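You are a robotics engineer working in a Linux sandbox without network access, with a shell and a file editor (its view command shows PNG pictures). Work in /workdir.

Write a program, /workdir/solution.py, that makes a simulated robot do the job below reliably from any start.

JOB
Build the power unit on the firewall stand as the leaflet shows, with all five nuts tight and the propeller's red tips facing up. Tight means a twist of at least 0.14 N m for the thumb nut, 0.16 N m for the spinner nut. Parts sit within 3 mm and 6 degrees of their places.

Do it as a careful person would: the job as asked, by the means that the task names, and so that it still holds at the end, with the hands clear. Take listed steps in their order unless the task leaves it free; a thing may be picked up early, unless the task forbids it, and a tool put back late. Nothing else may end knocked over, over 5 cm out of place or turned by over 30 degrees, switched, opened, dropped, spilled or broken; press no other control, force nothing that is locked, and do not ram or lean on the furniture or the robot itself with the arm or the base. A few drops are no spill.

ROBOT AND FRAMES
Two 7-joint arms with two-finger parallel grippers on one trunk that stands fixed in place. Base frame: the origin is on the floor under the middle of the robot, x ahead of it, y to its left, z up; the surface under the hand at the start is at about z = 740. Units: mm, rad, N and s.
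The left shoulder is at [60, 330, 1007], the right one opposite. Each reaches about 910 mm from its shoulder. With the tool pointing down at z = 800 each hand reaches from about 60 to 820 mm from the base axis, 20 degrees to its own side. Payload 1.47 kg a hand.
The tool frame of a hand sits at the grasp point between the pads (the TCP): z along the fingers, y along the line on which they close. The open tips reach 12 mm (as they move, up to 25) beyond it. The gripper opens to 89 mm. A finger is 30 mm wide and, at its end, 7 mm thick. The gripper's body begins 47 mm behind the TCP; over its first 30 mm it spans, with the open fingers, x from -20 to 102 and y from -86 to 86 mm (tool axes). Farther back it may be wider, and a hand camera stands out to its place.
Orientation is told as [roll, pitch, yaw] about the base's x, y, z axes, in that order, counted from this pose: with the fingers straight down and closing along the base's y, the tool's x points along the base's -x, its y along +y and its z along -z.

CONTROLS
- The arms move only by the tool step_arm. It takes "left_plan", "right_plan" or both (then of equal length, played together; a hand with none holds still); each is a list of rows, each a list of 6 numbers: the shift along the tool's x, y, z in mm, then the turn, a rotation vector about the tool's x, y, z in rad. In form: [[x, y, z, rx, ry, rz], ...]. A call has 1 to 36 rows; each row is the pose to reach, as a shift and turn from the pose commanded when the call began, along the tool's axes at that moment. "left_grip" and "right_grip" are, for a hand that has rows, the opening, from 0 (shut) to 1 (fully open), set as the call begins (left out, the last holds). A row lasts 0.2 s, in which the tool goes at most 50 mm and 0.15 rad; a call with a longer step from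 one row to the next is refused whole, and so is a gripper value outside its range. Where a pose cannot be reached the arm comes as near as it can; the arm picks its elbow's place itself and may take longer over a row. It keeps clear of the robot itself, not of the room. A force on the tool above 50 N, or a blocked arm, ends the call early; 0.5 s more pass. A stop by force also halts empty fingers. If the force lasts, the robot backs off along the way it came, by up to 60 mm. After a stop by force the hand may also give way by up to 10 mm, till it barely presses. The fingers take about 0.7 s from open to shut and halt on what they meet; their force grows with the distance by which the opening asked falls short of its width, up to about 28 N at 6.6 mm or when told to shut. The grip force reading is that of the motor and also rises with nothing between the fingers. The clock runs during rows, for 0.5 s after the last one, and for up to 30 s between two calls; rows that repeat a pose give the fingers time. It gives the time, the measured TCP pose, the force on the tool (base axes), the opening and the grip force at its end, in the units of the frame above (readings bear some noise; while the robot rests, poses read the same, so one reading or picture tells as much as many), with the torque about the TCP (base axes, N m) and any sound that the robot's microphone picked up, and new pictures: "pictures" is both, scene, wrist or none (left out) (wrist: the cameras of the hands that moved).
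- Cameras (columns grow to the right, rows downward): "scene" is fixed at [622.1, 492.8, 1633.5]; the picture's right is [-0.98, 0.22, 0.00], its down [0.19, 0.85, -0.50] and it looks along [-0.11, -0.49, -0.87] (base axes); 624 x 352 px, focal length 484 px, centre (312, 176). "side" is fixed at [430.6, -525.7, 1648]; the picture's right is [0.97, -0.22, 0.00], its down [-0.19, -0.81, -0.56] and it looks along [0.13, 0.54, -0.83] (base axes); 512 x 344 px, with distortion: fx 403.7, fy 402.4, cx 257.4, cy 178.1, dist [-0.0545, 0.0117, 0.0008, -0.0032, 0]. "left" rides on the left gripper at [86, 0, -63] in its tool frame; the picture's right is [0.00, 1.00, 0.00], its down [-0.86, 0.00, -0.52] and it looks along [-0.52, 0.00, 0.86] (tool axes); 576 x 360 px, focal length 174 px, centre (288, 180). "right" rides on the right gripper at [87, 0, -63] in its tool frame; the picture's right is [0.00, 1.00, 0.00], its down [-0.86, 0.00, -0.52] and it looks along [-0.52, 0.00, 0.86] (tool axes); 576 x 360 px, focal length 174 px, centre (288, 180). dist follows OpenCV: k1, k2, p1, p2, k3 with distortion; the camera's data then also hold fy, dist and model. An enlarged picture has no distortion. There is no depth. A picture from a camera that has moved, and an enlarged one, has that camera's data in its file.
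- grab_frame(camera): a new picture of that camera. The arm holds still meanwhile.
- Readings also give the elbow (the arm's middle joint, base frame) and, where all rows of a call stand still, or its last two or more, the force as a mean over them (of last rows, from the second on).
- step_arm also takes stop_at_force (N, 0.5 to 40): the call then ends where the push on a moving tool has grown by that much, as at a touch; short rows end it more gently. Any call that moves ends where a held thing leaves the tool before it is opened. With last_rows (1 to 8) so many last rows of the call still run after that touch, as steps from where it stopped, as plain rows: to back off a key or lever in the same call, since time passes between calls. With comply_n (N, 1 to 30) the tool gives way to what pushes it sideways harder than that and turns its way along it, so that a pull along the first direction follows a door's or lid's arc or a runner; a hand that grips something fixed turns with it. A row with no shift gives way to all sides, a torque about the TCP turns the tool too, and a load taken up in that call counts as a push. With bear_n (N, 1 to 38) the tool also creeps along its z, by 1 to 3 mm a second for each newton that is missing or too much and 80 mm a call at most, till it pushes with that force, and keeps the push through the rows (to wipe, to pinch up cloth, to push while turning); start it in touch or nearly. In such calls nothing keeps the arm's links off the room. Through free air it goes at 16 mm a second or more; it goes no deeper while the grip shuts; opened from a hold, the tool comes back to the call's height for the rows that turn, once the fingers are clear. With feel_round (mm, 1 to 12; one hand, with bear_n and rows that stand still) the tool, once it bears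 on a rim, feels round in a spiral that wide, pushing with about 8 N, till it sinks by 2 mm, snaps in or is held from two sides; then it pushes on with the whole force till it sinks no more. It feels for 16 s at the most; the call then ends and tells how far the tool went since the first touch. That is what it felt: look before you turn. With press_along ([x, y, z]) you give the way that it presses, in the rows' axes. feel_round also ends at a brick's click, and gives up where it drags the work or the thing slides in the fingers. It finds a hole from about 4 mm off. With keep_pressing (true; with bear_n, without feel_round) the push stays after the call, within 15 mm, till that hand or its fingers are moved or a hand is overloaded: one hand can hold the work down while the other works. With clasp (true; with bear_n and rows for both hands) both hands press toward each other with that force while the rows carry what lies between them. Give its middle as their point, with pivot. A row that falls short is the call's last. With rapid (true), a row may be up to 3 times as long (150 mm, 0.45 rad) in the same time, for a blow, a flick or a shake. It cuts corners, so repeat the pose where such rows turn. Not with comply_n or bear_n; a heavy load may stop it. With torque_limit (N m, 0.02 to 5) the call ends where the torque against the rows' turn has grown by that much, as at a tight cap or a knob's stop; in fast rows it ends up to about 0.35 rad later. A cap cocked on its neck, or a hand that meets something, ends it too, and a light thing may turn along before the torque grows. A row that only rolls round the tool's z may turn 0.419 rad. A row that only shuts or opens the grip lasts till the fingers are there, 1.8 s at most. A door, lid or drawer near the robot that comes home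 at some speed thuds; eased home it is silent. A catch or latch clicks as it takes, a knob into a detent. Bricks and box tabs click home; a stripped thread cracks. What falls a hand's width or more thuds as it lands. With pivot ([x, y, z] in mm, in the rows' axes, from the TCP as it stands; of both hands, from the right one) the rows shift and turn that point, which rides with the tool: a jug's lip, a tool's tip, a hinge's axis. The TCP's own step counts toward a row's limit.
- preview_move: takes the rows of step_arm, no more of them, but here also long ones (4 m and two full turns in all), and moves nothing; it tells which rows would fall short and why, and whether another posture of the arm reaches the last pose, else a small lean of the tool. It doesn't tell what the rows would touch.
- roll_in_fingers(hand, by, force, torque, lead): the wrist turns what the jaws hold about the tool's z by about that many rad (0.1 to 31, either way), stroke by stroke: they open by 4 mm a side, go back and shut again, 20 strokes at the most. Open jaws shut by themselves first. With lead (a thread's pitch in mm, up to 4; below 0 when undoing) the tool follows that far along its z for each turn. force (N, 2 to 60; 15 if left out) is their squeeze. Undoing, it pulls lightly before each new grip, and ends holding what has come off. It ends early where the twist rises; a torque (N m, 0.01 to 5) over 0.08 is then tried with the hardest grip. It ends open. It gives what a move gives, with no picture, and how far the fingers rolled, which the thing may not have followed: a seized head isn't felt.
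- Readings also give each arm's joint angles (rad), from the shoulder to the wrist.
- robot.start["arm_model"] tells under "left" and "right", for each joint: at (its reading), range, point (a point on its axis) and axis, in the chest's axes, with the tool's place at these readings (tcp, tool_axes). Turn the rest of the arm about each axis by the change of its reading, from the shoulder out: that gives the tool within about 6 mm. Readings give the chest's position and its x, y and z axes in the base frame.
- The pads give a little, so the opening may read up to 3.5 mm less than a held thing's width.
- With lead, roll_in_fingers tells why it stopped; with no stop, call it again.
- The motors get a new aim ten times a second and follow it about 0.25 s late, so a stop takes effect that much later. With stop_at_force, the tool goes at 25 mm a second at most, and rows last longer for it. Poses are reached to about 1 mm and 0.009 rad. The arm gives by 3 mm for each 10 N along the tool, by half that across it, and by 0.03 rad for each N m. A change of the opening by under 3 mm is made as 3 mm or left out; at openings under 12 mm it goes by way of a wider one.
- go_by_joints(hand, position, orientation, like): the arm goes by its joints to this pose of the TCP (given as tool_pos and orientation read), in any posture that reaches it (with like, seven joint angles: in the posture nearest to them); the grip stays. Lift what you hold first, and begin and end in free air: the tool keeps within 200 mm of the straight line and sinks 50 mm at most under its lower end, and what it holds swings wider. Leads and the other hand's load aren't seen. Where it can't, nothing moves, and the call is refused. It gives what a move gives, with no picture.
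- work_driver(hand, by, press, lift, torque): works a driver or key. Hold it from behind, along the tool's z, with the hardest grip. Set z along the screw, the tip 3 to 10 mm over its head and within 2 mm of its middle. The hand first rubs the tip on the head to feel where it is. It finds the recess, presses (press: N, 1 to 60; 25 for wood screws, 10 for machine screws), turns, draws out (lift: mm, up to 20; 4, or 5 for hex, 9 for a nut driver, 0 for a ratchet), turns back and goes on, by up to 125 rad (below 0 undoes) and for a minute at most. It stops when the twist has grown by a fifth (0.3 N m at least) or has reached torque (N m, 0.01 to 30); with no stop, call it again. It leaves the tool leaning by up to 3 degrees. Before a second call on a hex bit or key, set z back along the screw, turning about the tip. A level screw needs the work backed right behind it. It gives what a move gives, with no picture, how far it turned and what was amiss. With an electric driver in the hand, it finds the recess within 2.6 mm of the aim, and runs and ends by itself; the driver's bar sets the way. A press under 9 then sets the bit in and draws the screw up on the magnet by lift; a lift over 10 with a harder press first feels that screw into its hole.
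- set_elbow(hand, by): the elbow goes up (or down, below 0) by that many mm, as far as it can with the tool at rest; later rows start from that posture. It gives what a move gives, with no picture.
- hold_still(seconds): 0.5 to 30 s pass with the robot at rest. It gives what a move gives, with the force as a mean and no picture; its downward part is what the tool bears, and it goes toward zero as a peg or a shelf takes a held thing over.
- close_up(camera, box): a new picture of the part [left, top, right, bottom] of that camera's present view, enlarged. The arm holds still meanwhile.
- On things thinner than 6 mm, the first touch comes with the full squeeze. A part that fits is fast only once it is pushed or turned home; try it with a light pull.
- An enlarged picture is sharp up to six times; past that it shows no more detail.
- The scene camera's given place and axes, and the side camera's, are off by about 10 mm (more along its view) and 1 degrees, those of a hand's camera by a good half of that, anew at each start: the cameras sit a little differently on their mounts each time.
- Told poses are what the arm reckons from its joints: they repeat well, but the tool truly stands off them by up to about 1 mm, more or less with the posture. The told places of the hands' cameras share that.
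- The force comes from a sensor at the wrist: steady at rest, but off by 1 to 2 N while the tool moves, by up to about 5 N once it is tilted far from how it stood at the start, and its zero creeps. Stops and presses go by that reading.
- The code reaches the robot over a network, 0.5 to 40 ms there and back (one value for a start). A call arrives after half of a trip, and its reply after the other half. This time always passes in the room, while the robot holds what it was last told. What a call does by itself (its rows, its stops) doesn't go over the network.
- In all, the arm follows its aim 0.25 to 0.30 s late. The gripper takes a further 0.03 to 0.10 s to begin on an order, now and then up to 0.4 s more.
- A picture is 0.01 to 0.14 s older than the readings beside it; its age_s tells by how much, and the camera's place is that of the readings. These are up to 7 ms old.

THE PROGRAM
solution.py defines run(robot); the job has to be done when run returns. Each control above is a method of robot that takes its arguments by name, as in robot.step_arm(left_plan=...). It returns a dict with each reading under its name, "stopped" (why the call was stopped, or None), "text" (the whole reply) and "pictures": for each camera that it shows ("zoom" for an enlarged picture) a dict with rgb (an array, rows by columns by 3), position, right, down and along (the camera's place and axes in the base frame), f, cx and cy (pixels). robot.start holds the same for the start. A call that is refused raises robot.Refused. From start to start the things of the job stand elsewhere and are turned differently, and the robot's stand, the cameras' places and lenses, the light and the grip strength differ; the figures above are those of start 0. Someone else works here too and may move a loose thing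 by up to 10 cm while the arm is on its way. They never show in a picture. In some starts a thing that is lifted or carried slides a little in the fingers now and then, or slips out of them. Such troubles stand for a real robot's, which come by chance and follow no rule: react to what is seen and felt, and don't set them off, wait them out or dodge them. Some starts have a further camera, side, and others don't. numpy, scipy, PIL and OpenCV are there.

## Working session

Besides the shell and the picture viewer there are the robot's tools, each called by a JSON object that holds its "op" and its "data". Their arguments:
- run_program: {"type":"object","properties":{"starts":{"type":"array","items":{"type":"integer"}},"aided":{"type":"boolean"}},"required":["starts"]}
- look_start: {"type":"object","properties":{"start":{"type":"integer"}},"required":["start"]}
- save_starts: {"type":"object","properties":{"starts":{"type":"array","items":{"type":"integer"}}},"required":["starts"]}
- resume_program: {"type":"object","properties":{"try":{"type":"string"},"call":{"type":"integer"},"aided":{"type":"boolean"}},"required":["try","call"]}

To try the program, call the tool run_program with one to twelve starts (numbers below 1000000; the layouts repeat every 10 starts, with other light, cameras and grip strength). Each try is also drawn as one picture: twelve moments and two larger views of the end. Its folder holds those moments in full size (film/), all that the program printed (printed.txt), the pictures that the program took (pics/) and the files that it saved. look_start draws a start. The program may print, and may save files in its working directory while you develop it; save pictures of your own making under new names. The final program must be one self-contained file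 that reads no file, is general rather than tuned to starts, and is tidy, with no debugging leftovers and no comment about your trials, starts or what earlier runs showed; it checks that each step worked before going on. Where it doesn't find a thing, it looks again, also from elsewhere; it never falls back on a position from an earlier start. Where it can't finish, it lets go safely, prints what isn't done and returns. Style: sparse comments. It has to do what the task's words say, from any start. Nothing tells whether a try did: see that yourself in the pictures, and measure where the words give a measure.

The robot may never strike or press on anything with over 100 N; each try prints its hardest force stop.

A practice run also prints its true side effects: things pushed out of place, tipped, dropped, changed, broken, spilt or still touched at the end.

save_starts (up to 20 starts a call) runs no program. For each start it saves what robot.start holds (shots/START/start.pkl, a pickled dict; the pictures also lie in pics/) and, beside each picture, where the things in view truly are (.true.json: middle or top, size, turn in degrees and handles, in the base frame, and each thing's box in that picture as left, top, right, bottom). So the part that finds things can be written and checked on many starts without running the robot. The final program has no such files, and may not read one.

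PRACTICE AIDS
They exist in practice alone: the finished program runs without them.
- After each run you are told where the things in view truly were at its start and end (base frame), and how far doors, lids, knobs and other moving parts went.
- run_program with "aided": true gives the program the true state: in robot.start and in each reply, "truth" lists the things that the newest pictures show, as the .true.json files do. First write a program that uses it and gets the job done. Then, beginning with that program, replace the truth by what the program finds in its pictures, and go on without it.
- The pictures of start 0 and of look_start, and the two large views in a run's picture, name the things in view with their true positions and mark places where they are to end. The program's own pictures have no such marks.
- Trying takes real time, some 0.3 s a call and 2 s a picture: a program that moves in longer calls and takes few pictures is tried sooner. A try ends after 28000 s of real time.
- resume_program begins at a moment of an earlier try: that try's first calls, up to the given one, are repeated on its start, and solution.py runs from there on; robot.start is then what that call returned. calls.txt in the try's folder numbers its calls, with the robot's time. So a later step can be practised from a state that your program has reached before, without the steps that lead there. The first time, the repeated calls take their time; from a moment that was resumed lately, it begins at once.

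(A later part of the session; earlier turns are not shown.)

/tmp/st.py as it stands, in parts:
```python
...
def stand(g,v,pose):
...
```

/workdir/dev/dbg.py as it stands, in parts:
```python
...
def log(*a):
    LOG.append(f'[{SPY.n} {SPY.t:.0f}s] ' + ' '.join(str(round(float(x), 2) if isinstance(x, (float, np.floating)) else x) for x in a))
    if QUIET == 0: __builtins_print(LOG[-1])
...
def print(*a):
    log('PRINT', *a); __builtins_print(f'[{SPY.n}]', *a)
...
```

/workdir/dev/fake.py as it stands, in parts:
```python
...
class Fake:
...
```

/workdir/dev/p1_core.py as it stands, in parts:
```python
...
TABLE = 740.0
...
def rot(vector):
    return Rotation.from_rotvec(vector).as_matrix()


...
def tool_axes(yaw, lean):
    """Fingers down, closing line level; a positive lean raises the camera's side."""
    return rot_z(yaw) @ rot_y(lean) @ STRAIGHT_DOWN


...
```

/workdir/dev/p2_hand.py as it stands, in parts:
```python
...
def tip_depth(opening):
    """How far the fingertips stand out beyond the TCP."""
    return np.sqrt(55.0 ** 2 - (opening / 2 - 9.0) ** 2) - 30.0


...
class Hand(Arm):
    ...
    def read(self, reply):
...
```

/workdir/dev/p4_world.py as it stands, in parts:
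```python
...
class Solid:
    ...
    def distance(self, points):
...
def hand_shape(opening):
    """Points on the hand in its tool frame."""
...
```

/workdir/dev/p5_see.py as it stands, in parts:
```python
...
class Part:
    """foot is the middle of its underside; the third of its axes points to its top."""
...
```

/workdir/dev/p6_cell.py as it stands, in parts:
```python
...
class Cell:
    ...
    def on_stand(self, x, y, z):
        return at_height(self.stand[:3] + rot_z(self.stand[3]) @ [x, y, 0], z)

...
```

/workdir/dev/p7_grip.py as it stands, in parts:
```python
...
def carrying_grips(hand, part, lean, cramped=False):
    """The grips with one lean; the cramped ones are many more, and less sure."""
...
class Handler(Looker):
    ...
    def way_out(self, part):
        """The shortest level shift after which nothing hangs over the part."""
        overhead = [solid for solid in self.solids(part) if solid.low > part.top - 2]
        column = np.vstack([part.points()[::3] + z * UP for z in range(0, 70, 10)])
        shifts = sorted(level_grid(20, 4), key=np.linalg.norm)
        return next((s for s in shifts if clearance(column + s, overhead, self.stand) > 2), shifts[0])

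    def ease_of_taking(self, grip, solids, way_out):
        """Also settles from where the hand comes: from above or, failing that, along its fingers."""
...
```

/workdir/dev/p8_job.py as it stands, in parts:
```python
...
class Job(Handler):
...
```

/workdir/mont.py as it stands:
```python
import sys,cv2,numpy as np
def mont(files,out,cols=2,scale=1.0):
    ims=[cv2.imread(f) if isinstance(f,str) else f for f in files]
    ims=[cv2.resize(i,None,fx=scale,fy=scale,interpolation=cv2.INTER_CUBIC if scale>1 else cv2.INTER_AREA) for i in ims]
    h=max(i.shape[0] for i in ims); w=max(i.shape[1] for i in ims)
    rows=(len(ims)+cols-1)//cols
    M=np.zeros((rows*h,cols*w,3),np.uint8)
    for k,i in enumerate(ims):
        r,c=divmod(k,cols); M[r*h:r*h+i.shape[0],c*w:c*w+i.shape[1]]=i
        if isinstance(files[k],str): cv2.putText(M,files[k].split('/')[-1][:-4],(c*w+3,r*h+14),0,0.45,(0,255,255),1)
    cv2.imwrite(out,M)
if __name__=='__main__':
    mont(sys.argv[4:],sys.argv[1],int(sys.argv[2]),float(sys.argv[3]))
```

{"op": "run_program", "data": {"starts": [70,71,72,73,74,75,76,77,78,79,82,86], "aided": true}}

```text
start 70: the program did not end by itself; ended at 71 s after 79 calls; force stops 0; side effects: none; picture: runs/017_start70/film.png
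truly, at the start (base frame, mm): speed controller middle [534.0, 211.0, 747.0], turned 26.0 degrees; standoff middle [447.0, -150.0, 752.0], turned 146.0 degrees; standoff middle [589.0, -212.0, 752.0], turned 147.0 degrees; standoff middle [475.0, 169.0, 752.0], turned 7.0 degrees; standoff middle [431.0, -51.0, 752.0], turned -56.0 degrees; outrunner motor middle [748.0, -180.0, 786.0], turned -107.0 degrees; round cowl middle [697.0, 182.0, 784.0], turned 29.0 degrees; propeller driver middle [740.0, -323.0, 745.0], turned 77.0 degrees; wooden propeller middle [630.0, -275.0, 768.0], turned -90.0 degrees; propeller washer middle [501.0, -96.0, 758.0], turned -90.0 degrees; thumb nut middle [443.0, -109.0, 746.0], turned 98.0 degrees; thumb nut middle [549.0, 129.0, 749.0], turned 2.0 degrees; thumb nut middle [361.0, -31.0, 746.0], turned -170.0 degrees; thumb nut middle [392.0, 131.0, 746.0], turned 23.0 degrees; spinner nut middle [624.0, -164.0, 752.0], turned 12.0 degrees; peg board middle [525.0, 0.0, 749.0], turned -90.0 degrees
truly, at the end (base frame, mm): speed controller middle [534.0, 211.0, 747.0], turned 26.0 degrees; standoff middle [447.0, -150.0, 752.0], turned 146.0 degrees; standoff middle [589.0, -212.0, 752.0], turned 147.0 degrees; standoff middle [475.0, 169.0, 752.0], turned 7.0 degrees; standoff middle [431.0, -51.0, 752.0], turned -56.0 degrees; outrunner motor middle [748.0, -180.0, 786.0], turned -107.0 degrees; round cowl middle [697.0, 182.0, 784.0], turned 29.0 degrees; propeller driver middle [740.0, -323.0, 745.0], turned 77.0 degrees; wooden propeller middle [630.0, -275.0, 768.0], turned -90.0 degrees; propeller washer middle [501.0, -96.0, 758.0], turned -90.0 degrees; thumb nut middle [443.0, -109.0, 746.0], turned 98.0 degrees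; thumb nut middle [549.0, 129.0, 749.0], turned 2.0 degrees; thumb nut middle [361.0, -31.0, 746.0], turned -170.0 degrees; thumb nut middle [392.0, 131.0, 746.0], turned 23.0 degrees; spinner nut middle [624.0, -164.0, 752.0], turned 12.0 degrees; main wheel middle [515.0, -361.0, 771.0], turned -90.0 degrees

start 71: the program ran to its end; ended at 1735 s after 927 calls; force stops 0; side effects: none; picture: runs/017_start71/film.png
truly, at the start (base frame, mm): speed controller middle [403.0, 79.0, 747.0], turned -70.0 degrees; standoff middle [410.0, -64.0, 752.0], turned 45.0 degrees; standoff middle [792.0, -113.0, 752.0], turned 156.0 degrees; standoff middle [592.0, 100.0, 752.0], turned -55.0 degrees; standoff middle [536.0, 238.0, 752.0], turned 0.0 degrees; outrunner motor middle [746.0, -227.0, 786.0], turned -180.0 degrees; round cowl middle [708.0, 149.0, 784.0], turned -86.0 degrees; propeller driver middle [587.0, 55.0, 745.0], turned -61.0 degrees; wooden propeller middle [556.0, -340.0, 768.0], turned -85.0 degrees; propeller washer middle [497.0, -183.0, 758.0], turned -88.0 degrees; thumb nut middle [533.0, -67.0, 754.0], turned 13.0 degrees; thumb nut middle [482.0, 95.0, 746.0], turned 106.0 degrees; thumb nut middle [592.0, 139.0, 746.0], turned -118.0 degrees; thumb nut middle [363.0, -61.0, 746.0], turned -25.0 degrees; spinner nut middle [426.0, -169.0, 752.0], turned -18.0 degrees; peg board middle [518.0, -86.0, 749.0], turned -88.0 degrees
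truly, at the end (base frame, mm): speed controller middle [690.0, -50.0, 803.0], turned -90.0 degrees; standoff middle [733.0, -93.0, 808.0], turned 64.0 degrees; standoff middle [733.0, -7.0, 808.0], turned -65.0 degrees; standoff middle [647.0, -7.0, 808.0], turned -19.0 degrees; outrunner motor middle [690.0, -50.0, 867.0], turned 180.0 degrees; round cowl middle [689.0, -49.0, 832.0], turned -96.0 degrees; propeller driver middle [690.0, -50.0, 879.0], turned -20.0 degrees; wooden propeller middle [690.0, -50.0, 890.0], turned -90.0 degrees; propeller washer middle [690.0, -50.0, 898.0], turned -76.0 degrees; thumb nut middle [732.0, -92.0, 830.0], turned -52.0 degrees; thumb nut middle [648.0, -7.0, 830.0], turned 69.0 degrees; thumb nut middle [732.0, -7.0, 830.0], turned -142.0 degrees; thumb nut middle [648.0, -92.0, 830.0], turned -53.0 degrees; spinner nut middle [690.0, -50.0, 919.0], turned 178.0 degrees; main wheel middle [515.0, -411.0, 771.0], turned -90.0 degrees; main wheel middle [515.0, -495.0, 771.0], turned -90.0 degrees
[352] thumb nut on stud 4: it is no longer where it was seen
[923] The power unit is built and all five nuts are tight.

start 72: the program ran to its end; ended at 2131 s after 1043 calls; force stops 0; side effects: none; picture: runs/017_start72/film.png
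truly, at the start (base frame, mm): speed controller middle [542.0, 259.0, 747.0], turned -164.0 degrees; standoff middle [492.0, 131.0, 752.0], turned 34.0 degrees; standoff middle [603.0, 222.0, 752.0], turned 161.0 degrees; standoff middle [446.0, 123.0, 752.0], turned 132.0 degrees; standoff middle [559.0, -177.0, 752.0], turned 143.0 degrees; outrunner motor middle [798.0, -177.0, 786.0], turned 95.0 degrees; round cowl middle [737.0, 247.0, 784.0], turned -14.0 degrees; propeller driver middle [672.0, -149.0, 745.0], turned 57.0 degrees; wooden propeller middle [598.0, -274.0, 768.0], turned -95.0 degrees; propeller washer middle [551.0, -96.0, 758.0], turned -90.0 degrees; thumb nut middle [716.0, 119.0, 746.0], turned -3.0 degrees; thumb nut middle [635.0, 65.0, 749.0], turned 101.0 degrees; thumb nut middle [455.0, -156.0, 746.0], turned -136.0 degrees; thumb nut middle [618.0, -155.0, 746.0], turned -51.0 degrees; spinner nut middle [617.0, -213.0, 752.0], turned 43.0 degrees; peg board middle [575.0, 0.0, 749.0], turned -90.0 degrees
truly, at the end (base frame, mm): speed controller middle [739.0, 0.0, 803.0], turned -90.0 degrees; standoff middle [697.0, 43.0, 808.0], turned 63.0 degrees; standoff middle [782.0, 43.0, 808.0], turned 121.0 degrees; standoff middle [698.0, -42.0, 808.0], turned 101.0 degrees; standoff middle [782.0, -42.0, 808.0], turned 102.0 degrees; outrunner motor middle [741.0, 0.0, 867.0], turned 90.0 degrees; round cowl middle [739.0, 0.0, 832.0], turned -33.0 degrees; propeller driver middle [740.0, 0.0, 879.0], turned 84.0 degrees; wooden propeller middle [740.0, 0.0, 890.0], turned -90.0 degrees; propeller washer middle [740.0, 0.0, 898.0], turned -88.0 degrees; thumb nut middle [782.0, 43.0, 830.0], turned -128.0 degrees; thumb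 nut middle [698.0, -42.0, 830.0], turned 64.0 degrees; thumb nut middle [698.0, 43.0, 830.0], turned -149.0 degrees; thumb nut middle [782.0, -42.0, 830.0], turned 8.0 degrees; spinner nut middle [741.0, 0.0, 919.0], turned -171.0 degrees; main wheel middle [565.0, -361.0, 771.0], turned -90.0 degrees
[105] standoff on stud 1: the part slipped
[1040] The power unit is built and all five nuts are tight.

start 73: the program ran to its end; ended at 2049 s after 977 calls; force stops 0; side effects: none; picture: runs/017_start73/film.png
truly, at the start (base frame, mm): speed controller middle [440.0, 121.0, 747.0], turned 79.0 degrees; standoff middle [633.0, -185.0, 752.0], turned 7.0 degrees; standoff middle [795.0, 99.0, 752.0], turned 48.0 degrees; standoff middle [576.0, -182.0, 752.0], turned 22.0 degrees; standoff middle [413.0, -77.0, 752.0], turned -146.0 degrees; outrunner motor middle [720.0, -225.0, 786.0], turned -90.0 degrees; round cowl middle [683.0, 168.0, 784.0], turned -7.0 degrees; propeller driver middle [807.0, -122.0, 745.0], turned 101.0 degrees; wooden propeller middle [631.0, -338.0, 768.0], turned -88.0 degrees; propeller washer middle [501.0, -146.0, 758.0], turned -90.0 degrees; thumb nut middle [541.0, -233.0, 746.0], turned -146.0 degrees; thumb nut middle [585.0, 13.0, 746.0], turned -150.0 degrees; thumb nut middle [587.0, -77.0, 746.0], turned 16.0 degrees; thumb nut middle [462.0, 232.0, 746.0], turned -129.0 degrees; spinner nut middle [449.0, -226.0, 752.0], turned 150.0 degrees; peg board middle [525.0, -50.0, 749.0], turned -90.0 degrees
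truly, at the end (base frame, mm): speed controller middle [690.0, -50.0, 803.0], turned -90.0 degrees; standoff middle [732.0, -7.0, 808.0], turned 17.0 degrees; standoff middle [648.0, -93.0, 808.0], turned -170.0 degrees; standoff middle [732.0, -92.0, 808.0], turned 0.0 degrees; standoff middle [647.0, -7.0, 808.0], turned -127.0 degrees; outrunner motor middle [691.0, -50.0, 867.0], turned -90.0 degrees; round cowl middle [689.0, -49.0, 832.0], turned -27.0 degrees; propeller driver middle [690.0, -50.0, 879.0], turned 133.0 degrees; wooden propeller middle [690.0, -49.0, 890.0], turned -90.0 degrees; propeller washer middle [690.0, -49.0, 898.0], turned -90.0 degrees; thumb nut middle [648.0, -7.0, 830.0], turned -162.0 degrees; thumb nut middle [732.0, -7.0, 830.0], turned 129.0 degrees; thumb nut middle [732.0, -92.0, 830.0], turned 89.0 degrees; thumb nut middle [648.0, -92.0, 830.0], turned -141.0 degrees; spinner nut middle [691.0, -50.0, 919.0], turned -152.0 degrees; main wheel middle [515.0, -411.0, 771.0], turned -90.0 degrees
[103] making room: it is no longer where it was seen
[972] The power unit is built and all five nuts are tight.

start 74: the program ran to its end; ended at 1958 s after 910 calls; force stops 0; side effects: none; picture: runs/017_start74/film.png
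truly, at the start (base frame, mm): speed controller middle [472.0, 192.0, 747.0], turned -89.0 degrees; standoff middle [501.0, -12.0, 760.0], turned 141.0 degrees; standoff middle [582.0, 57.0, 752.0], turned 75.0 degrees; standoff middle [756.0, 53.0, 752.0], turned 86.0 degrees; standoff middle [806.0, -132.0, 752.0], turned 67.0 degrees; outrunner motor middle [668.0, -216.0, 786.0], turned 178.0 degrees; round cowl middle [657.0, 167.0, 784.0], turned -96.0 degrees; propeller driver middle [447.0, 35.0, 745.0], turned 65.0 degrees; wooden propeller middle [555.0, -339.0, 768.0], turned -96.0 degrees; propeller washer middle [507.0, -174.0, 758.0], turned -89.0 degrees; thumb nut middle [508.0, -117.0, 754.0], turned 37.0 degrees; thumb nut middle [541.0, 227.0, 746.0], turned -176.0 degrees; thumb nut middle [419.0, -23.0, 746.0], turned 178.0 degrees; thumb nut middle [763.0, -227.0, 746.0], turned 79.0 degrees; spinner nut middle [422.0, -147.0, 752.0], turned 74.0 degrees; peg board middle [529.0, -78.0, 749.0], turned -89.0 degrees
truly, at the end (base frame, mm): speed controller middle [689.0, -49.0, 803.0], turned -90.0 degrees; standoff middle [648.0, -92.0, 808.0], turned 122.0 degrees; standoff middle [648.0, -8.0, 808.0], turned 33.0 degrees; standoff middle [733.0, -8.0, 808.0], turned 124.0 degrees; standoff middle [732.0, -93.0, 808.0], turned 11.0 degrees; outrunner motor middle [690.0, -50.0, 867.0], turned -180.0 degrees; round cowl middle [689.0, -49.0, 832.0], turned -106.0 degrees; propeller driver middle [690.0, -50.0, 879.0], turned 54.0 degrees; wooden propeller middle [690.0, -50.0, 890.0], turned -90.0 degrees; propeller washer middle [691.0, -50.0, 898.0], turned -90.0 degrees; thumb nut middle [732.0, -92.0, 830.0], turned -29.0 degrees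; thumb nut middle [648.0, -92.0, 830.0], turned 172.0 degrees; thumb nut middle [648.0, -8.0, 830.0], turned 136.0 degrees; thumb nut middle [732.0, -8.0, 830.0], turned 39.0 degrees; spinner nut middle [690.0, -50.0, 919.0], turned -67.0 degrees; main wheel middle [515.0, -411.0, 771.0], turned -90.0 degrees
[907] The power unit is built and all five nuts are tight.

start 75: the program ran to its end; ended at 1718 s after 882 calls; force stops 0; side effects: none; picture: runs/017_start75/film.png
truly, at the start (base frame, mm): speed controller middle [435.0, -73.0, 747.0], turned -42.0 degrees; standoff middle [420.0, -165.0, 752.0], turned -57.0 degrees; standoff middle [622.0, 201.0, 752.0], turned 7.0 degrees; standoff middle [549.0, 129.0, 752.0], turned 76.0 degrees; standoff middle [816.0, -87.0, 752.0], turned 136.0 degrees; outrunner motor middle [669.0, -219.0, 786.0], turned -100.0 degrees; round cowl middle [726.0, 134.0, 784.0], turned 89.0 degrees; propeller driver middle [441.0, 15.0, 745.0], turned -101.0 degrees; wooden propeller middle [546.0, -320.0, 768.0], turned -90.0 degrees; propeller washer middle [512.0, -155.0, 758.0], turned -89.0 degrees; thumb nut middle [372.0, 58.0, 746.0], turned -78.0 degrees; thumb nut middle [617.0, 103.0, 746.0], turned -30.0 degrees; thumb nut middle [509.0, 187.0, 746.0], turned -86.0 degrees; thumb nut middle [558.0, 195.0, 746.0], turned 23.0 degrees; spinner nut middle [556.0, -240.0, 752.0], turned -96.0 degrees; peg board middle [534.0, -58.0, 749.0], turned -89.0 degrees
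truly, at the end (base frame, mm): speed controller middle [691.0, -49.0, 803.0], turned -90.0 degrees; standoff middle [648.0, -92.0, 808.0], turned -56.0 degrees; standoff middle [733.0, -92.0, 808.0], turned 7.0 degrees; standoff middle [732.0, -7.0, 808.0], turned 64.0 degrees; standoff middle [647.0, -7.0, 808.0], turned -50.0 degrees; outrunner motor middle [690.0, -49.0, 867.0], turned -90.0 degrees; round cowl middle [689.0, -49.0, 832.0], turned 79.0 degrees; propeller driver middle [691.0, -49.0, 879.0], turned -111.0 degrees; wooden propeller middle [690.0, -49.0, 890.0], turned -90.0 degrees; propeller washer middle [690.0, -49.0, 898.0], turned -87.0 degrees; thumb nut middle [648.0, -92.0, 830.0], turned -109.0 degrees; thumb nut middle [732.0, -7.0, 830.0], turned -48.0 degrees; thumb nut middle [648.0, -7.0, 830.0], turned -127.0 degrees; thumb nut middle [732.0, -92.0, 830.0], turned -70.0 degrees; spinner nut middle [690.0, -49.0, 919.0], turned -132.0 degrees; main wheel middle [515.0, -411.0, 771.0], turned -90.0 degrees
[878] The power unit is built and all five nuts are tight.

start 76: the program did not end by itself; ended at 74 s after 79 calls; force stops 0; side effects: none; picture: runs/017_start76/film.png
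truly, at the start (base frame, mm): speed controller middle [574.0, 212.0, 747.0], turned 58.0 degrees; standoff middle [485.0, 68.0, 752.0], turned 161.0 degrees; standoff middle [428.0, 97.0, 752.0], turned 58.0 degrees; standoff middle [627.0, -212.0, 752.0], turned 78.0 degrees; standoff middle [654.0, 119.0, 752.0], turned -26.0 degrees; outrunner motor middle [794.0, -151.0, 786.0], turned 4.0 degrees; round cowl middle [734.0, 241.0, 784.0], turned 107.0 degrees; propeller driver middle [519.0, -158.0, 745.0], turned -7.0 degrees; wooden propeller middle [661.0, -285.0, 768.0], turned -92.0 degrees; propeller washer middle [551.0, -96.0, 758.0], turned -90.0 degrees; thumb nut middle [556.0, -49.0, 754.0], turned 36.0 degrees; thumb nut middle [494.0, -37.0, 746.0], turned 2.0 degrees; thumb nut middle [431.0, 33.0, 746.0], turned -154.0 degrees; thumb nut middle [424.0, -106.0, 746.0], turned -99.0 degrees; spinner nut middle [694.0, -191.0, 752.0], turned 19.0 degrees; peg board middle [575.0, 0.0, 749.0], turned -90.0 degrees
truly, at the end (base frame, mm): speed controller middle [574.0, 212.0, 747.0], turned 58.0 degrees; standoff middle [485.0, 68.0, 752.0], turned 161.0 degrees; standoff middle [428.0, 97.0, 752.0], turned 58.0 degrees; standoff middle [627.0, -212.0, 752.0], turned 78.0 degrees; standoff middle [654.0, 119.0, 752.0], turned -26.0 degrees; outrunner motor middle [794.0, -151.0, 786.0], turned 4.0 degrees; round cowl middle [734.0, 241.0, 784.0], turned 107.0 degrees; propeller driver middle [519.0, -158.0, 745.0], turned -7.0 degrees; wooden propeller middle [661.0, -285.0, 768.0], turned -92.0 degrees; propeller washer middle [551.0, -96.0, 758.0], turned -90.0 degrees; thumb nut middle [556.0, -49.0, 754.0], turned 36.0 degrees; thumb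 nut middle [494.0, -37.0, 746.0], turned 2.0 degrees; thumb nut middle [431.0, 33.0, 746.0], turned -154.0 degrees; thumb nut middle [424.0, -106.0, 746.0], turned -99.0 degrees; spinner nut middle [694.0, -191.0, 752.0], turned 19.0 degrees; peg board middle [575.0, 0.0, 749.0], turned -90.0 degrees

start 77: the program ran to its end; ended at 2093 s after 982 calls; force stops 0; side effects: none; picture: runs/017_start77/film.png
truly, at the start (base frame, mm): speed controller middle [569.0, 127.0, 747.0], turned -171.0 degrees; standoff middle [511.0, 259.0, 752.0], turned 150.0 degrees; standoff middle [479.0, 135.0, 752.0], turned -65.0 degrees; standoff middle [423.0, 54.0, 752.0], turned -33.0 degrees; standoff middle [537.0, -51.0, 760.0], turned 27.0 degrees; outrunner motor middle [720.0, -215.0, 786.0], turned -27.0 degrees; round cowl middle [704.0, 217.0, 784.0], turned 90.0 degrees; propeller driver middle [714.0, 102.0, 745.0], turned 113.0 degrees; wooden propeller middle [632.0, -324.0, 768.0], turned -89.0 degrees; propeller washer middle [501.0, -128.0, 758.0], turned -93.0 degrees; thumb nut middle [589.0, 206.0, 746.0], turned -1.0 degrees; thumb nut middle [510.0, 97.0, 749.0], turned -1.0 degrees; thumb nut middle [601.0, -210.0, 746.0], turned -22.0 degrees; thumb nut middle [372.0, -7.0, 746.0], turned -63.0 degrees; spinner nut middle [523.0, -248.0, 752.0], turned 178.0 degrees; peg board middle [530.0, -33.0, 749.0], turned -93.0 degrees
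truly, at the end (base frame, mm): speed controller middle [689.0, -50.0, 803.0], turned -90.0 degrees; standoff middle [648.0, -92.0, 808.0], turned 121.0 degrees; standoff middle [733.0, -92.0, 808.0], turned -94.0 degrees; standoff middle [648.0, -8.0, 808.0], turned -23.0 degrees; standoff middle [732.0, -7.0, 808.0], turned 7.0 degrees; outrunner motor middle [690.0, -49.0, 867.0], turned 0.0 degrees; round cowl middle [691.0, -49.0, 832.0], turned 70.0 degrees; propeller driver middle [690.0, -50.0, 879.0], turned 103.0 degrees; wooden propeller middle [690.0, -49.0, 890.0], turned -90.0 degrees; propeller washer middle [690.0, -49.0, 898.0], turned -112.0 degrees; thumb nut middle [732.0, -92.0, 830.0], turned -74.0 degrees; thumb nut middle [648.0, -92.0, 830.0], turned -96.0 degrees; thumb nut middle [732.0, -7.0, 830.0], turned -4.0 degrees; thumb nut middle [648.0, -7.0, 830.0], turned -84.0 degrees; spinner nut middle [690.0, -49.0, 919.0], turned 41.0 degrees; main wheel middle [515.0, -411.0, 771.0], turned -90.0 degrees
[517] thumb nut on stud 2: it is no longer where it was seen
[979] The power unit is built and all five nuts are tight.

start 78: the program ran to its end; ended at 1807 s after 944 calls; force stops 0; side effects: none; picture: runs/017_start78/film.png
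truly, at the start (base frame, mm): speed controller middle [538.0, 129.0, 747.0], turned -14.0 degrees; standoff middle [449.0, 33.0, 752.0], turned -131.0 degrees; standoff middle [589.0, 76.0, 752.0], turned 92.0 degrees; standoff middle [521.0, 2.0, 760.0], turned -82.0 degrees; standoff middle [412.0, 108.0, 752.0], turned 40.0 degrees; outrunner motor middle [692.0, -228.0, 786.0], turned -86.0 degrees; round cowl middle [696.0, 140.0, 784.0], turned -91.0 degrees; propeller driver middle [723.0, -380.0, 745.0], turned 80.0 degrees; wooden propeller middle [636.0, -352.0, 768.0], turned -89.0 degrees; propeller washer middle [501.0, -146.0, 758.0], turned -90.0 degrees; thumb nut middle [591.0, -195.0, 746.0], turned -13.0 degrees; thumb nut middle [505.0, 223.0, 746.0], turned 101.0 degrees; thumb nut middle [427.0, -23.0, 746.0], turned 38.0 degrees; thumb nut middle [415.0, -189.0, 746.0], turned 17.0 degrees; spinner nut middle [545.0, -252.0, 752.0], turned -77.0 degrees; peg board middle [525.0, -50.0, 749.0], turned -90.0 degrees
truly, at the end (base frame, mm): speed controller middle [690.0, -50.0, 803.0], turned -91.0 degrees; standoff middle [647.0, -8.0, 808.0], turned -121.0 degrees; standoff middle [733.0, -8.0, 808.0], turned 82.0 degrees; standoff middle [733.0, -93.0, 808.0], turned -101.0 degrees; standoff middle [647.0, -93.0, 808.0], turned 9.0 degrees; outrunner motor middle [690.0, -50.0, 867.0], turned -90.0 degrees; round cowl middle [689.0, -50.0, 832.0], turned -101.0 degrees; propeller driver middle [691.0, -50.0, 879.0], turned -171.0 degrees; wooden propeller middle [690.0, -50.0, 890.0], turned -90.0 degrees; propeller washer middle [690.0, -50.0, 898.0], turned -90.0 degrees; thumb nut middle [732.0, -8.0, 830.0], turned -9.0 degrees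; thumb nut middle [648.0, -8.0, 830.0], turned 45.0 degrees; thumb nut middle [732.0, -92.0, 830.0], turned -86.0 degrees; thumb nut middle [648.0, -92.0, 830.0], turned 10.0 degrees; spinner nut middle [690.0, -50.0, 919.0], turned -169.0 degrees; main wheel middle [515.0, -411.0, 771.0], turned -90.0 degrees
[87] controller: it is no longer where it was seen
[939] The power unit is built and all five nuts are tight.

start 79: the program ran to its end; ended at 1651 s after 831 calls; force stops 0; side effects: none; picture: runs/017_start79/film.png
truly, at the start (base frame, mm): speed controller middle [520.0, 15.0, 747.0], turned 9.0 degrees; standoff middle [388.0, -254.0, 752.0], turned -168.0 degrees; standoff middle [441.0, -166.0, 752.0], turned 116.0 degrees; standoff middle [639.0, -271.0, 752.0], turned 20.0 degrees; standoff middle [610.0, -356.0, 752.0], turned -180.0 degrees; outrunner motor middle [729.0, -325.0, 786.0], turned -89.0 degrees; round cowl middle [726.0, 40.0, 784.0], turned -89.0 degrees; propeller driver middle [713.0, -484.0, 745.0], turned -46.0 degrees; wooden propeller middle [627.0, -430.0, 768.0], turned -89.0 degrees; propeller washer middle [501.0, -246.0, 758.0], turned -90.0 degrees; thumb nut middle [591.0, 91.0, 746.0], turned 164.0 degrees; thumb nut middle [475.0, 80.0, 746.0], turned 57.0 degrees; thumb nut middle [488.0, -104.0, 754.0], turned -163.0 degrees; thumb nut middle [513.0, -331.0, 746.0], turned -54.0 degrees; spinner nut middle [430.0, -338.0, 752.0], turned -84.0 degrees; main wheel middle [515.0, -511.0, 771.0], turned -90.0 degrees
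truly, at the end (base frame, mm): speed controller middle [690.0, -150.0, 803.0], turned -90.0 degrees; standoff middle [648.0, -192.0, 808.0], turned -165.0 degrees; standoff middle [648.0, -107.0, 808.0], turned 106.0 degrees; standoff middle [732.0, -108.0, 808.0], turned 32.0 degrees; standoff middle [733.0, -192.0, 808.0], turned -170.0 degrees; outrunner motor middle [690.0, -150.0, 867.0], turned -90.0 degrees; round cowl middle [688.0, -150.0, 832.0], turned -99.0 degrees; propeller driver middle [690.0, -150.0, 879.0], turned -3.0 degrees; wooden propeller middle [691.0, -150.0, 890.0], turned -90.0 degrees; propeller washer middle [691.0, -150.0, 898.0], turned -100.0 degrees; thumb nut middle [648.0, -108.0, 830.0], turned 63.0 degrees; thumb nut middle [648.0, -192.0, 830.0], turned 43.0 degrees; thumb nut middle [732.0, -108.0, 830.0], turned -180.0 degrees; thumb nut middle [732.0, -192.0, 830.0], turned -127.0 degrees; spinner nut middle [690.0, -150.0, 919.0], turned -94.0 degrees; main wheel middle [515.0, -511.0, 771.0], turned -90.0 degrees
[827] The power unit is built and all five nuts are tight.

start 82: the program ran to its end; ended at 2150 s after 995 calls; force stops 0; side effects: none; picture: runs/017_start82/film.png
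truly, at the start (base frame, mm): speed controller middle [542.0, 259.0, 747.0], turned -164.0 degrees; standoff middle [492.0, 131.0, 752.0], turned 34.0 degrees; standoff middle [603.0, 222.0, 752.0], turned 161.0 degrees; standoff middle [446.0, 123.0, 752.0], turned 132.0 degrees; standoff middle [559.0, -177.0, 752.0], turned 143.0 degrees; outrunner motor middle [798.0, -177.0, 786.0], turned 95.0 degrees; round cowl middle [737.0, 247.0, 784.0], turned -14.0 degrees; propeller driver middle [672.0, -149.0, 745.0], turned 57.0 degrees; wooden propeller middle [598.0, -274.0, 768.0], turned -95.0 degrees; propeller washer middle [551.0, -96.0, 758.0], turned -90.0 degrees; thumb nut middle [716.0, 119.0, 746.0], turned -3.0 degrees; thumb nut middle [635.0, 65.0, 749.0], turned 101.0 degrees; thumb nut middle [455.0, -156.0, 746.0], turned -136.0 degrees; thumb nut middle [618.0, -155.0, 746.0], turned -51.0 degrees; spinner nut middle [617.0, -213.0, 752.0], turned 43.0 degrees; propeller rest middle [598.0, -274.0, 755.0], turned -95.0 degrees
truly, at the end (base frame, mm): speed controller middle [739.0, 1.0, 803.0], turned -90.0 degrees; standoff middle [698.0, 43.0, 808.0], turned 63.0 degrees; standoff middle [782.0, 44.0, 808.0], turned -174.0 degrees; standoff middle [697.0, -42.0, 808.0], turned 102.0 degrees; standoff middle [782.0, -42.0, 808.0], turned 102.0 degrees; outrunner motor middle [739.0, 0.0, 867.0], turned 90.0 degrees; round cowl middle [739.0, 2.0, 832.0], turned -13.0 degrees; propeller driver middle [739.0, -1.0, 879.0], turned 67.0 degrees; wooden propeller middle [739.0, 0.0, 890.0], turned -91.0 degrees; propeller washer middle [740.0, 0.0, 898.0], turned -98.0 degrees; thumb nut middle [782.0, 43.0, 830.0], turned -152.0 degrees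; thumb nut middle [698.0, -42.0, 830.0], turned 62.0 degrees; thumb nut middle [698.0, 43.0, 830.0], turned -153.0 degrees; thumb nut middle [782.0, -42.0, 830.0], turned -4.0 degrees; spinner nut middle [739.0, 0.0, 919.0], turned 104.0 degrees; main wheel middle [565.0, -361.0, 771.0], turned -90.0 degrees
[992] The power unit is built and all five nuts are tight.

start 86: the program ran to its end; ended at 1885 s after 1021 calls; force stops 0; side effects: none; picture: runs/017_start86/film.png
truly, at the start (base frame, mm): speed controller middle [574.0, 212.0, 747.0], turned 58.0 degrees; standoff middle [485.0, 68.0, 752.0], turned 161.0 degrees; standoff middle [428.0, 98.0, 752.0], turned 58.0 degrees; standoff middle [627.0, -212.0, 752.0], turned 79.0 degrees; standoff middle [654.0, 119.0, 752.0], turned -26.0 degrees; outrunner motor middle [794.0, -151.0, 786.0], turned 4.0 degrees; round cowl middle [734.0, 241.0, 784.0], turned 107.0 degrees; propeller driver middle [519.0, -158.0, 745.0], turned -7.0 degrees; wooden propeller middle [661.0, -285.0, 768.0], turned -92.0 degrees; propeller washer middle [551.0, -96.0, 758.0], turned -90.0 degrees; thumb nut middle [556.0, -49.0, 754.0], turned 36.0 degrees; thumb nut middle [495.0, -36.0, 746.0], turned 2.0 degrees; thumb nut middle [431.0, 33.0, 746.0], turned -154.0 degrees; thumb nut middle [424.0, -105.0, 746.0], turned -99.0 degrees; spinner nut middle [694.0, -191.0, 752.0], turned 19.0 degrees; main wheel middle [565.0, -361.0, 771.0], turned -90.0 degrees
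truly, at the end (base frame, mm): speed controller middle [740.0, 0.0, 803.0], turned -90.0 degrees; standoff middle [697.0, 43.0, 808.0], turned -169.0 degrees; standoff middle [698.0, -42.0, 808.0], turned -5.0 degrees; standoff middle [783.0, -41.0, 808.0], turned 47.0 degrees; standoff middle [783.0, 42.0, 808.0], turned -66.0 degrees; outrunner motor middle [741.0, 0.0, 867.0], turned 0.0 degrees; round cowl middle [739.0, 1.0, 832.0], turned 107.0 degrees; propeller driver middle [740.0, 0.0, 879.0], turned 13.0 degrees; wooden propeller middle [740.0, 0.0, 890.0], turned -90.0 degrees; propeller washer middle [740.0, 0.0, 898.0], turned -90.0 degrees; thumb nut middle [782.0, 43.0, 830.0], turned 32.0 degrees; thumb nut middle [782.0, -42.0, 830.0], turned 41.0 degrees; thumb nut middle [698.0, 43.0, 830.0], turned -151.0 degrees; thumb nut middle [698.0, -42.0, 830.0], turned -166.0 degrees; spinner nut middle [741.0, 0.0, 919.0], turned 111.0 degrees; main wheel middle [565.0, -361.0, 771.0], turned -90.0 degrees
[161] standoff on stud 3: it is no longer where it was seen
[1018] The power unit is built and all five nuts are tight.
```

```bash
cd /workdir/runs; ls -la 017_start70 017_start76; cat 017_start70/printed.txt; tail -n 3 017_start70/calls.txt; free -m; cat /sys/fs/cgroup/memory.max /sys/fs/cgroup/memory.events /sys/fs/cgroup/memory.peak 2>/dev/null; dmesg 2>/dev/null | tail -n 5; ps aux --sort=-rss | head -n 6 | cut -c1-200; grep -c LAYOUT /tmp/rand.txt; tail -c 300 /tmp/rand.txt; for s in 017_start*; do tail -n 1 $s/log.txt; done
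```

```text
017_start70:
total 1576
drwxr-xr-x  4 agent agent    4096 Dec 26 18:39 .
drwxr-xr-x 65 agent agent    4096 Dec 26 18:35 ..
-rw-r--r--  1 agent agent    1572 Jan  1  1970 calls.txt
drwxr-xr-x  2 agent agent    4096 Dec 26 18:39 film
-rw-r--r--  1 agent agent 1498645 Jan  1  1970 film.png
drwxr-xr-x  2 agent agent    4096 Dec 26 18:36 pics
-rw-r--r--  1 agent agent       0 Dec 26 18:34 printed.txt
-rw-r--r--  1 agent agent   91944 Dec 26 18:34 solution.py

017_start76:
total 1568
drwxr-xr-x  4 agent agent    4096 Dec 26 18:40 .
drwxr-xr-x 65 agent agent    4096 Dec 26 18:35 ..
-rw-r--r--  1 agent agent    1572 Jan  1  1970 calls.txt
drwxr-xr-x  2 agent agent    4096 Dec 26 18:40 film
-rw-r--r--  1 agent agent 1487719 Jan  1  1970 film.png
drwxr-xr-x  2 agent agent    4096 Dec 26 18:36 pics
-rw-r--r--  1 agent agent       0 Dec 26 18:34 printed.txt
-rw-r--r--  1 agent agent   91944 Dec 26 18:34 solution.py
77 70.8 s close_up
78 70.8 s close_up
79 70.8 s close_up
               total        used        free      shared  buff/cache   available
Mem:            3984         367        3413          13         436        3617
Swap:              0           0           0
USER       PID %CPU %MEM    VSZ   RSS TTY      STAT START   TIME COMMAND
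root         1  0.5  0.3  65648 13688 ?        S<Ll 08:49   3:50 /process_api --firecracker-init --addr 0.0.0.0:2024 --max-ws-buffer-size 32768 --block-local-connections --log-vsock-port 5002 --contro
agent     1099  0.0  0.1   7112  4224 ?        R    20:04   0:00 ps aux --sort=-rss
agent      446  0.0  0.0   6264  3480 ?        Ss   08:49   0:00 bash /dev/fd/3
agent     1088  0.0  0.0   6264  3472 ?        S    20:04   0:00 bash /dev/fd/3
68
. -219.  770.] [145. -20.]; < set down spinner [383.18 -53.03 767.62   4.89   1.1 ] None >  spinner left [382. -44. 770.] [160.  11.]; < stroke left [692.45   1.56 931.32   3.71   0.2 ] (0.2, -8, 31, np.float64(4.4110903284932625)) >[474] The power unit is built and all five nuts are tight.
time 49
[926 1735s] real 4327.35
[1043 2131s] real 5242.23
[975 2049s] real 5222.99
[910 1958s] real 4769.42
[881 1718s] real 4134.07
[982 2093s] real 5009.15
[942 1806s] real 4344.01
[830 1651s] real 4221.84
[995 2150s] real 5280.69
[1021 1885s] real 4491.29tail: cannot open '017_start70/log.txt' for reading: No such file or directory
tail: cannot open '017_start76/log.txt' for reading: No such file or directory
```

```bash
cd /workdir/dev; cat > t_dead.py <<'E'
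exec(open("off.py").read()); exec(open("fake.py").read())
import time
job=Job(Fake(0)); job.stand=np.r_[690,-50,0,0.]
kind=sys.argv[1]
for y in range(-100,101,20):
    row=''
    for x in (98,106,114,122,130):
        part=Part(kind,job.on_stand(x,y,TABLE)); job.parts=[part]
        solids=job.solids(part); wo=job.way_out(part); n=0
        for hand in job.hands:
            for lean in np.arange(-0.55,1.2,0.1):
                for g in carrying_grips(hand,part,lean,True):
                    if job.ease_of_taking(g,solids,wo) is not None: n+=1
                    if n>8: break
                if n>8: break
        row+=f' {n:2d}'
    print(kind,f'{y:5d}',row,flush=True)
E
export OMP_NUM_THREADS=1; (timeout 560 python3 t_dead.py nut > /tmp/d1.txt & timeout 560 python3 t_dead.py standoff > /tmp/d2.txt; wait); paste /tmp/d1.txt /tmp/d2.txt; python3 - <<'E'
exec(open("off.py").read()); exec(open("fake.py").read())
job=Job(Fake(0))
for h in job.hands: print(h.limits)
E
```

```text
nut  -100   9  9  9  9  9	standoff  -100   9  9  9  9  9
nut   -80   8  9  9  9  1	standoff   -80   9  9  9  9  9
nut   -60   3  6  2  1  0	standoff   -60   9  9  9  9  1
nut   -40   1  1  0  0  0	standoff   -40   9  9  9  9  1
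nut   -20   0  0  0  0  0	standoff   -20   0  2  1  0  0
nut     0   0  0  0  0  0	standoff     0   0  2  1  0  0
nut    20   0  0  0  0  0	standoff    20   0  0  0  0  0
nut    40   0  0  0  0  0	standoff    40   0  0  0  0  0
nut    60   0  0  0  0  0	standoff    60   9  9  3  1  0
nut    80   0  5  9  9  2	standoff    80   9  9  9  9  9
nut   100   9  9  9  9  9	standoff   100   9  9  9  9  9
[[-3.05 -2.02 -3.05 -0.05 -3.05 -1.66 -3.05]
 [ 3.05  2.06  3.05  3.16  3.05  3.11  3.05]]
[[-3.05 -2.02 -3.05 -0.05 -3.05 -1.66 -3.05]
 [ 3.05  2.06  3.05  3.16  3.05  3.11  3.05]]
```

```bash
cd /workdir/runs; for s in 71 72 73 74 75 77 78 79 82 86; do echo == $s; grep -E -B3 "PRINT" 017_start$s/log.txt | grep -v -E " st |snug|tight after|built|^--" | cut -c1-200; grep -E "SOUND|MOVED" 017_start$s/log.txt | cut -c1-200;  done; python3 - <<'E'
import glob,re
for f in sorted(glob.glob('017_start*/log.txt')):
    out=[];cur=None
    for l in open(f):
        if '] stroke ' in l: cur=[l.split()[3][0]+re.search(r'\(([\d.]+),',l).group(1)+':']; out.append(cur)
        elif '   st ' in l and cur is not None: cur.append('T' if 'torque' in l else ('x' if 'stopped' in l else '.'))
        elif 'tight after' in l: y0=int(l.split('y')[-1])
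        elif '] snug' in l: cur.append('/%d'%((y0-int(re.search(r'y(-?\d+)',l).group(1)))%360))
    def short(s):
        return re.sub(r'\.{6,}',lambda m:f'({len(m.group())})',s)
    print(f[:11],' '.join(short(''.join(c)) for c in out))
E
```

```text
== 71
[349 565s] seen nut right [532.55 -65.8  777.48   4.71   0.2 ] [ 1.68 10.04 -0.  ] 0.13 ERR [ 30.2 -33.7   0. ] t0
[352 567s] seen nut right [532.55 -65.8  777.48   4.71   0.2 ] [ 5.99 -7.15  0.  ] 0.13 ERR [ 34.5 -50.9   0. ] t0
[352 567s] PRINT thumb nut on stud 4: it is no longer where it was seen
== 72
[99 113s] seen standoff left [601.16 224.99 779.1    2.27   0.5 ] [ 0.35 -0.12 -0.  ] 0.63 ERR [ 1.1 -0.3 -0. ] t0
[102 119s] shut 13.1 28.4 [-0.2 -0.3  0.4]
[105 125s] travel: short stopped (left hand): the held thing left the tool; the commanded pose is now the measured one [704.1  131.4  877.3   -3.82   0.5 ] [779.01  43.75 888.4    2.79   0.5 ]
[105 125s] PRINT standoff on stud 1: the part slipped
== 73
[93 100s] make room driver [ 806.64 -121.    740.  ]
[99 126s] seen driver right [ 800.95 -123.65  770.85    0.44   -0.45] [-4.51  4.86  0.  ] 0.11 ERR [ 1.2 65.5  0. ] t0
[103 130s] seen driver right [ 800.95 -123.65  770.85    0.44   -0.45] [-9.9  11.49  0.  ] 0.07 ERR [-4.1 72.1  0. ] t0
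[103 130s] PRINT making room: it is no longer where it was seen
== 74
== 75
== 77
[514 1033s] seen nut left [372.7   -7.23 766.99   2.27   0.  ] [-0.17 -6.44  0.  ] 0.09 ERR [-81.3 -21.8   0. ] t0
[517 1036s] seen nut left [372.7   -7.23 766.99   2.27   0.  ] [ -0.04 -11.45  -0.  ] 0.05 ERR [-81.1 -26.8   0. ] t0
[517 1036s] PRINT thumb nut on stud 2: it is no longer where it was seen
== 78
[79 76s] survey 15 of 15 boar90(525,-49,740) rest81(636,-352,740) cont90(538,129,740) prop81(635,-351,762) moto76(692,-228,740) cowl63(694,142,740) wash96(502,-146,756) stan95(589,76,740) stan95(449,3
[84 114s] seen controller right [537.89 128.67 768.47  -1.8    0.  ] [7.34 7.09 0.  ] 0.11 ERR [-16.4 -38.1   0. ] t0 y25
[87 116s] seen controller right [537.89 128.67 768.47  -1.8    0.  ] [ 2.11 10.12 -0.  ] 0.11 ERR [-21.7 -35.1   0. ] t0 y19
[87 116s] PRINT controller: it is no longer where it was seen
== 79
== 82
== 86
[152 214s] sits standoff [-0.38  0.25  0.  ] -0.0 0.82 ERR [-0.2  0.2  0. ] t0
[158 225s] seen standoff right [427.3   98.79 777.45   4.01   0.2 ] [-10.02   9.03   0.  ] 0.11 ERR [65.6 56.9  0. ] t0
[161 227s] seen standoff right [427.3   98.79 777.45   4.01   0.2 ] [12.86  2.86  0.  ] 0.05 ERR [88.5 50.8  0. ] t0
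[161 227s] PRINT standoff on stud 3: it is no longer where it was seen
017_start71 r0.28:(33)TTT../13 r0.1:(34)TTT../20 r0.0:(19)TTT../10 r0.0:(19)TTT../14 r0.0:(17)TTTT./7
017_start72 l0.7:(48)TTT../1 r0.7:(47)TTT../1 l0.0:(19)TTT../7 r0.0:(19)TTT../9 r0.5:(19)TTT../0
017_start73 r0.28:(32)TTT../10 r0.1:(41)TTT../10 r0.0:(19)TTT../12 r0.0:(19)TTT../10 r0.0:(17)TTT../2
017_start74 r0.28:(32)TTT../10 r0.1:(47)TTT../10 r0.0:(19)TTT../9 r0.0:(19)TTT../13 r0.0:(18)TTT../2
017_start75 r0.28:(33)TTT../7 r0.1:(34)TTT../3 r0.0:(19)TTT../7 r0.0:(19)TTT../6 r0.0:(18)TTT../6
017_start77 r0.28:(32)TTT../7 r0.1:(47)TTT../8 r0.0:(19)TTT../6 r0.0:(19)TTT../9 r0.0:(17)TTT../6
017_start78 r0.28:(33)TTT../13 r0.1:(39)TTT../13 r0.0:(19)TTT../13 r0.0:(19)TTT../12 r0.0:(17)TTT../3
017_start79 r0.1:(24)TTT../2 r0.0:(19)TTT../3 r0.0:(19)TTT../5 r0.0:(19)TTT../4 r0.0:(18)TTT../7
017_start82 l0.7:(47)TTT../4 r0.7:(47)TTT../9 l0.0:(19)TTT../12 r0.0:(19)TTT../14 r0.5:(19)TTT../0
017_start86 l0.7:(47)TTT../4 r0.7:(48)TTT../2 l0.0:(19)TTT../13 r0.0:(19)TTT../12 l0.5:(19)TTT../0
```

```bash
cd /workdir/dev; cat > t_dead2.py <<'E'
exec(open("off.py").read()); exec(open("fake.py").read())
from scipy.optimize import differential_evolution as de
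job=Job(Fake(0)); job.stand=np.r_[690,-50,0,0.]
def board(points):
    local = points - job.stand[:3]
    ahead = 135 - local[:, 0] + np.maximum(local[:, 2] - 812, 0) * 0.43
    return np.max([0.92 * ahead, np.abs(local[:, 1]) - 222, 798 - local[:, 2]], axis=0)
solids=job.solids()[1:12]
S=hand_shape(27)[::2]
for x,y in ((100,0),(110,0),(122,0),(110,25),(122,40)):
  for R in (0,0.5):
    at=job.on_stand(x,y,TABLE+7.5)
    def pts(v):
        A=tool_axes(v[0],v[1])@rot([v[2],0,0]); tcp=at-A@[v[3],0,tip_depth(20)]
        return S@A.T+tcp,A,tcp
    def parts(v):
        P,A,tcp=pts(v); d=[board(P)]+[s.distance(P) for s in solids]+[P[:,2]-TABLE+5]
        return [k.min() for k in d],[S[np.argmin(k)] for k in d]
    r=de(lambda v:-min(parts(v)[0]),[(-1.2,1.2),(-.7,.4),(-R-1e-6,R+1e-6),(-12,12)],seed=1,maxiter=25,popsize=10,tol=1e-3,polish=False)
    d,p=parts(r.x); o=np.argsort(d)[:3]; P,A,tcp=pts(r.x)
    print(x,y,R,r.x,round(-r.fun,1),[(int(i),round(float(d[i]),1),p[i].round().tolist()) for i in o],[round(float(np.linalg.norm(tcp-246.7*A[:,2]-h.shoulder))) for h in job.hands],flush=True)
E
OMP_NUM_THREADS=1 timeout 500 python3 t_dead2.py; ls /workdir/start0/pics /workdir/*.png 2>/dev/null | head -30
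```

```text
100 0 0 [ 0.   -0.15  0.    8.18] 7.0 [(2, 7.0, [15.0, -14.0, -15.0]), (0, 7.0, [-56.0, -17.0, -78.0]), (8, 7.0, [104.0, 13.0, -51.0])] [751, 793]
100 0 0.5 [-0.13 -0.17 -0.09 10.81] 6.8 [(0, 6.8, [-56.0, 10.0, -78.0]), (7, 6.8, [15.0, -21.0, 17.0]), (8, 7.0, [104.0, 13.0, -51.0])] [741, 800]
110 0 0 [ 0.   -0.15 -0.   -2.6 ] 6.1 [(9, 6.1, [104.0, -13.0, -51.0]), (8, 6.1, [104.0, 13.0, -51.0]), (0, 6.1, [-56.0, -17.0, -78.0])] [752, 794]
110 0 0.5 [ 0.14 -0.16  0.12 -0.92] 6.0 [(7, 6.0, [15.0, 14.0, 14.0]), (8, 6.2, [98.0, 20.0, -54.0]), (0, 6.3, [-56.0, -17.0, -78.0])] [758, 778]
122 0 0 [ -0.    -0.15  -0.   -11.85] 3.8 [(9, 3.8, [104.0, -13.0, -51.0]), (8, 3.8, [104.0, 13.0, -51.0]), (0, 3.8, [-56.0, 10.0, -78.0])] [753, 795]
122 0 0.5 [  0.27  -0.14   0.18 -11.61] 4.3 [(0, 4.3, [-56.0, -17.0, -78.0]), (9, 4.3, [104.0, 0.0, -51.0]), (2, 5.0, [14.0, 23.0, -23.0])] [760, 773]
110 25 0 [-0.28 -0.21  0.    4.6 ] 5.7 [(1, 5.7, [104.0, 13.0, -51.0]), (0, 5.7, [-21.0, 50.0, -47.0]), (2, 5.7, [15.0, -21.0, -15.0])] [761, 771]
110 25 0.5 [ 0.03 -0.15  0.04 -2.46] 6.1 [(7, 6.1, [15.0, 14.0, 17.0]), (2, 6.1, [15.0, -21.0, -15.0]), (8, 6.1, [104.0, 0.0, -51.0])] [766, 778]
122 40 0 [ -0.12  -0.18   0.   -12.  ] 5.7 [(1, 5.7, [104.0, 13.0, -51.0]), (8, 5.7, [98.0, -20.0, -54.0]), (0, 5.7, [-56.0, 10.0, -78.0])] [766, 768]
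122 40 0.5 [-0.37 -0.16 -0.18 -7.42] 5.0 [(2, 5.0, [2.0, -51.0, -31.0]), (0, 5.4, [-56.0, 10.0, -78.0]), (1, 5.5, [104.0, -13.0, -51.0])] [747, 781]
/workdir/start0/pics:
000_left.json
000_left.png
000_right.json
000_right.png
000_scene.json
000_scene.png
000_side.json
000_side.png
```

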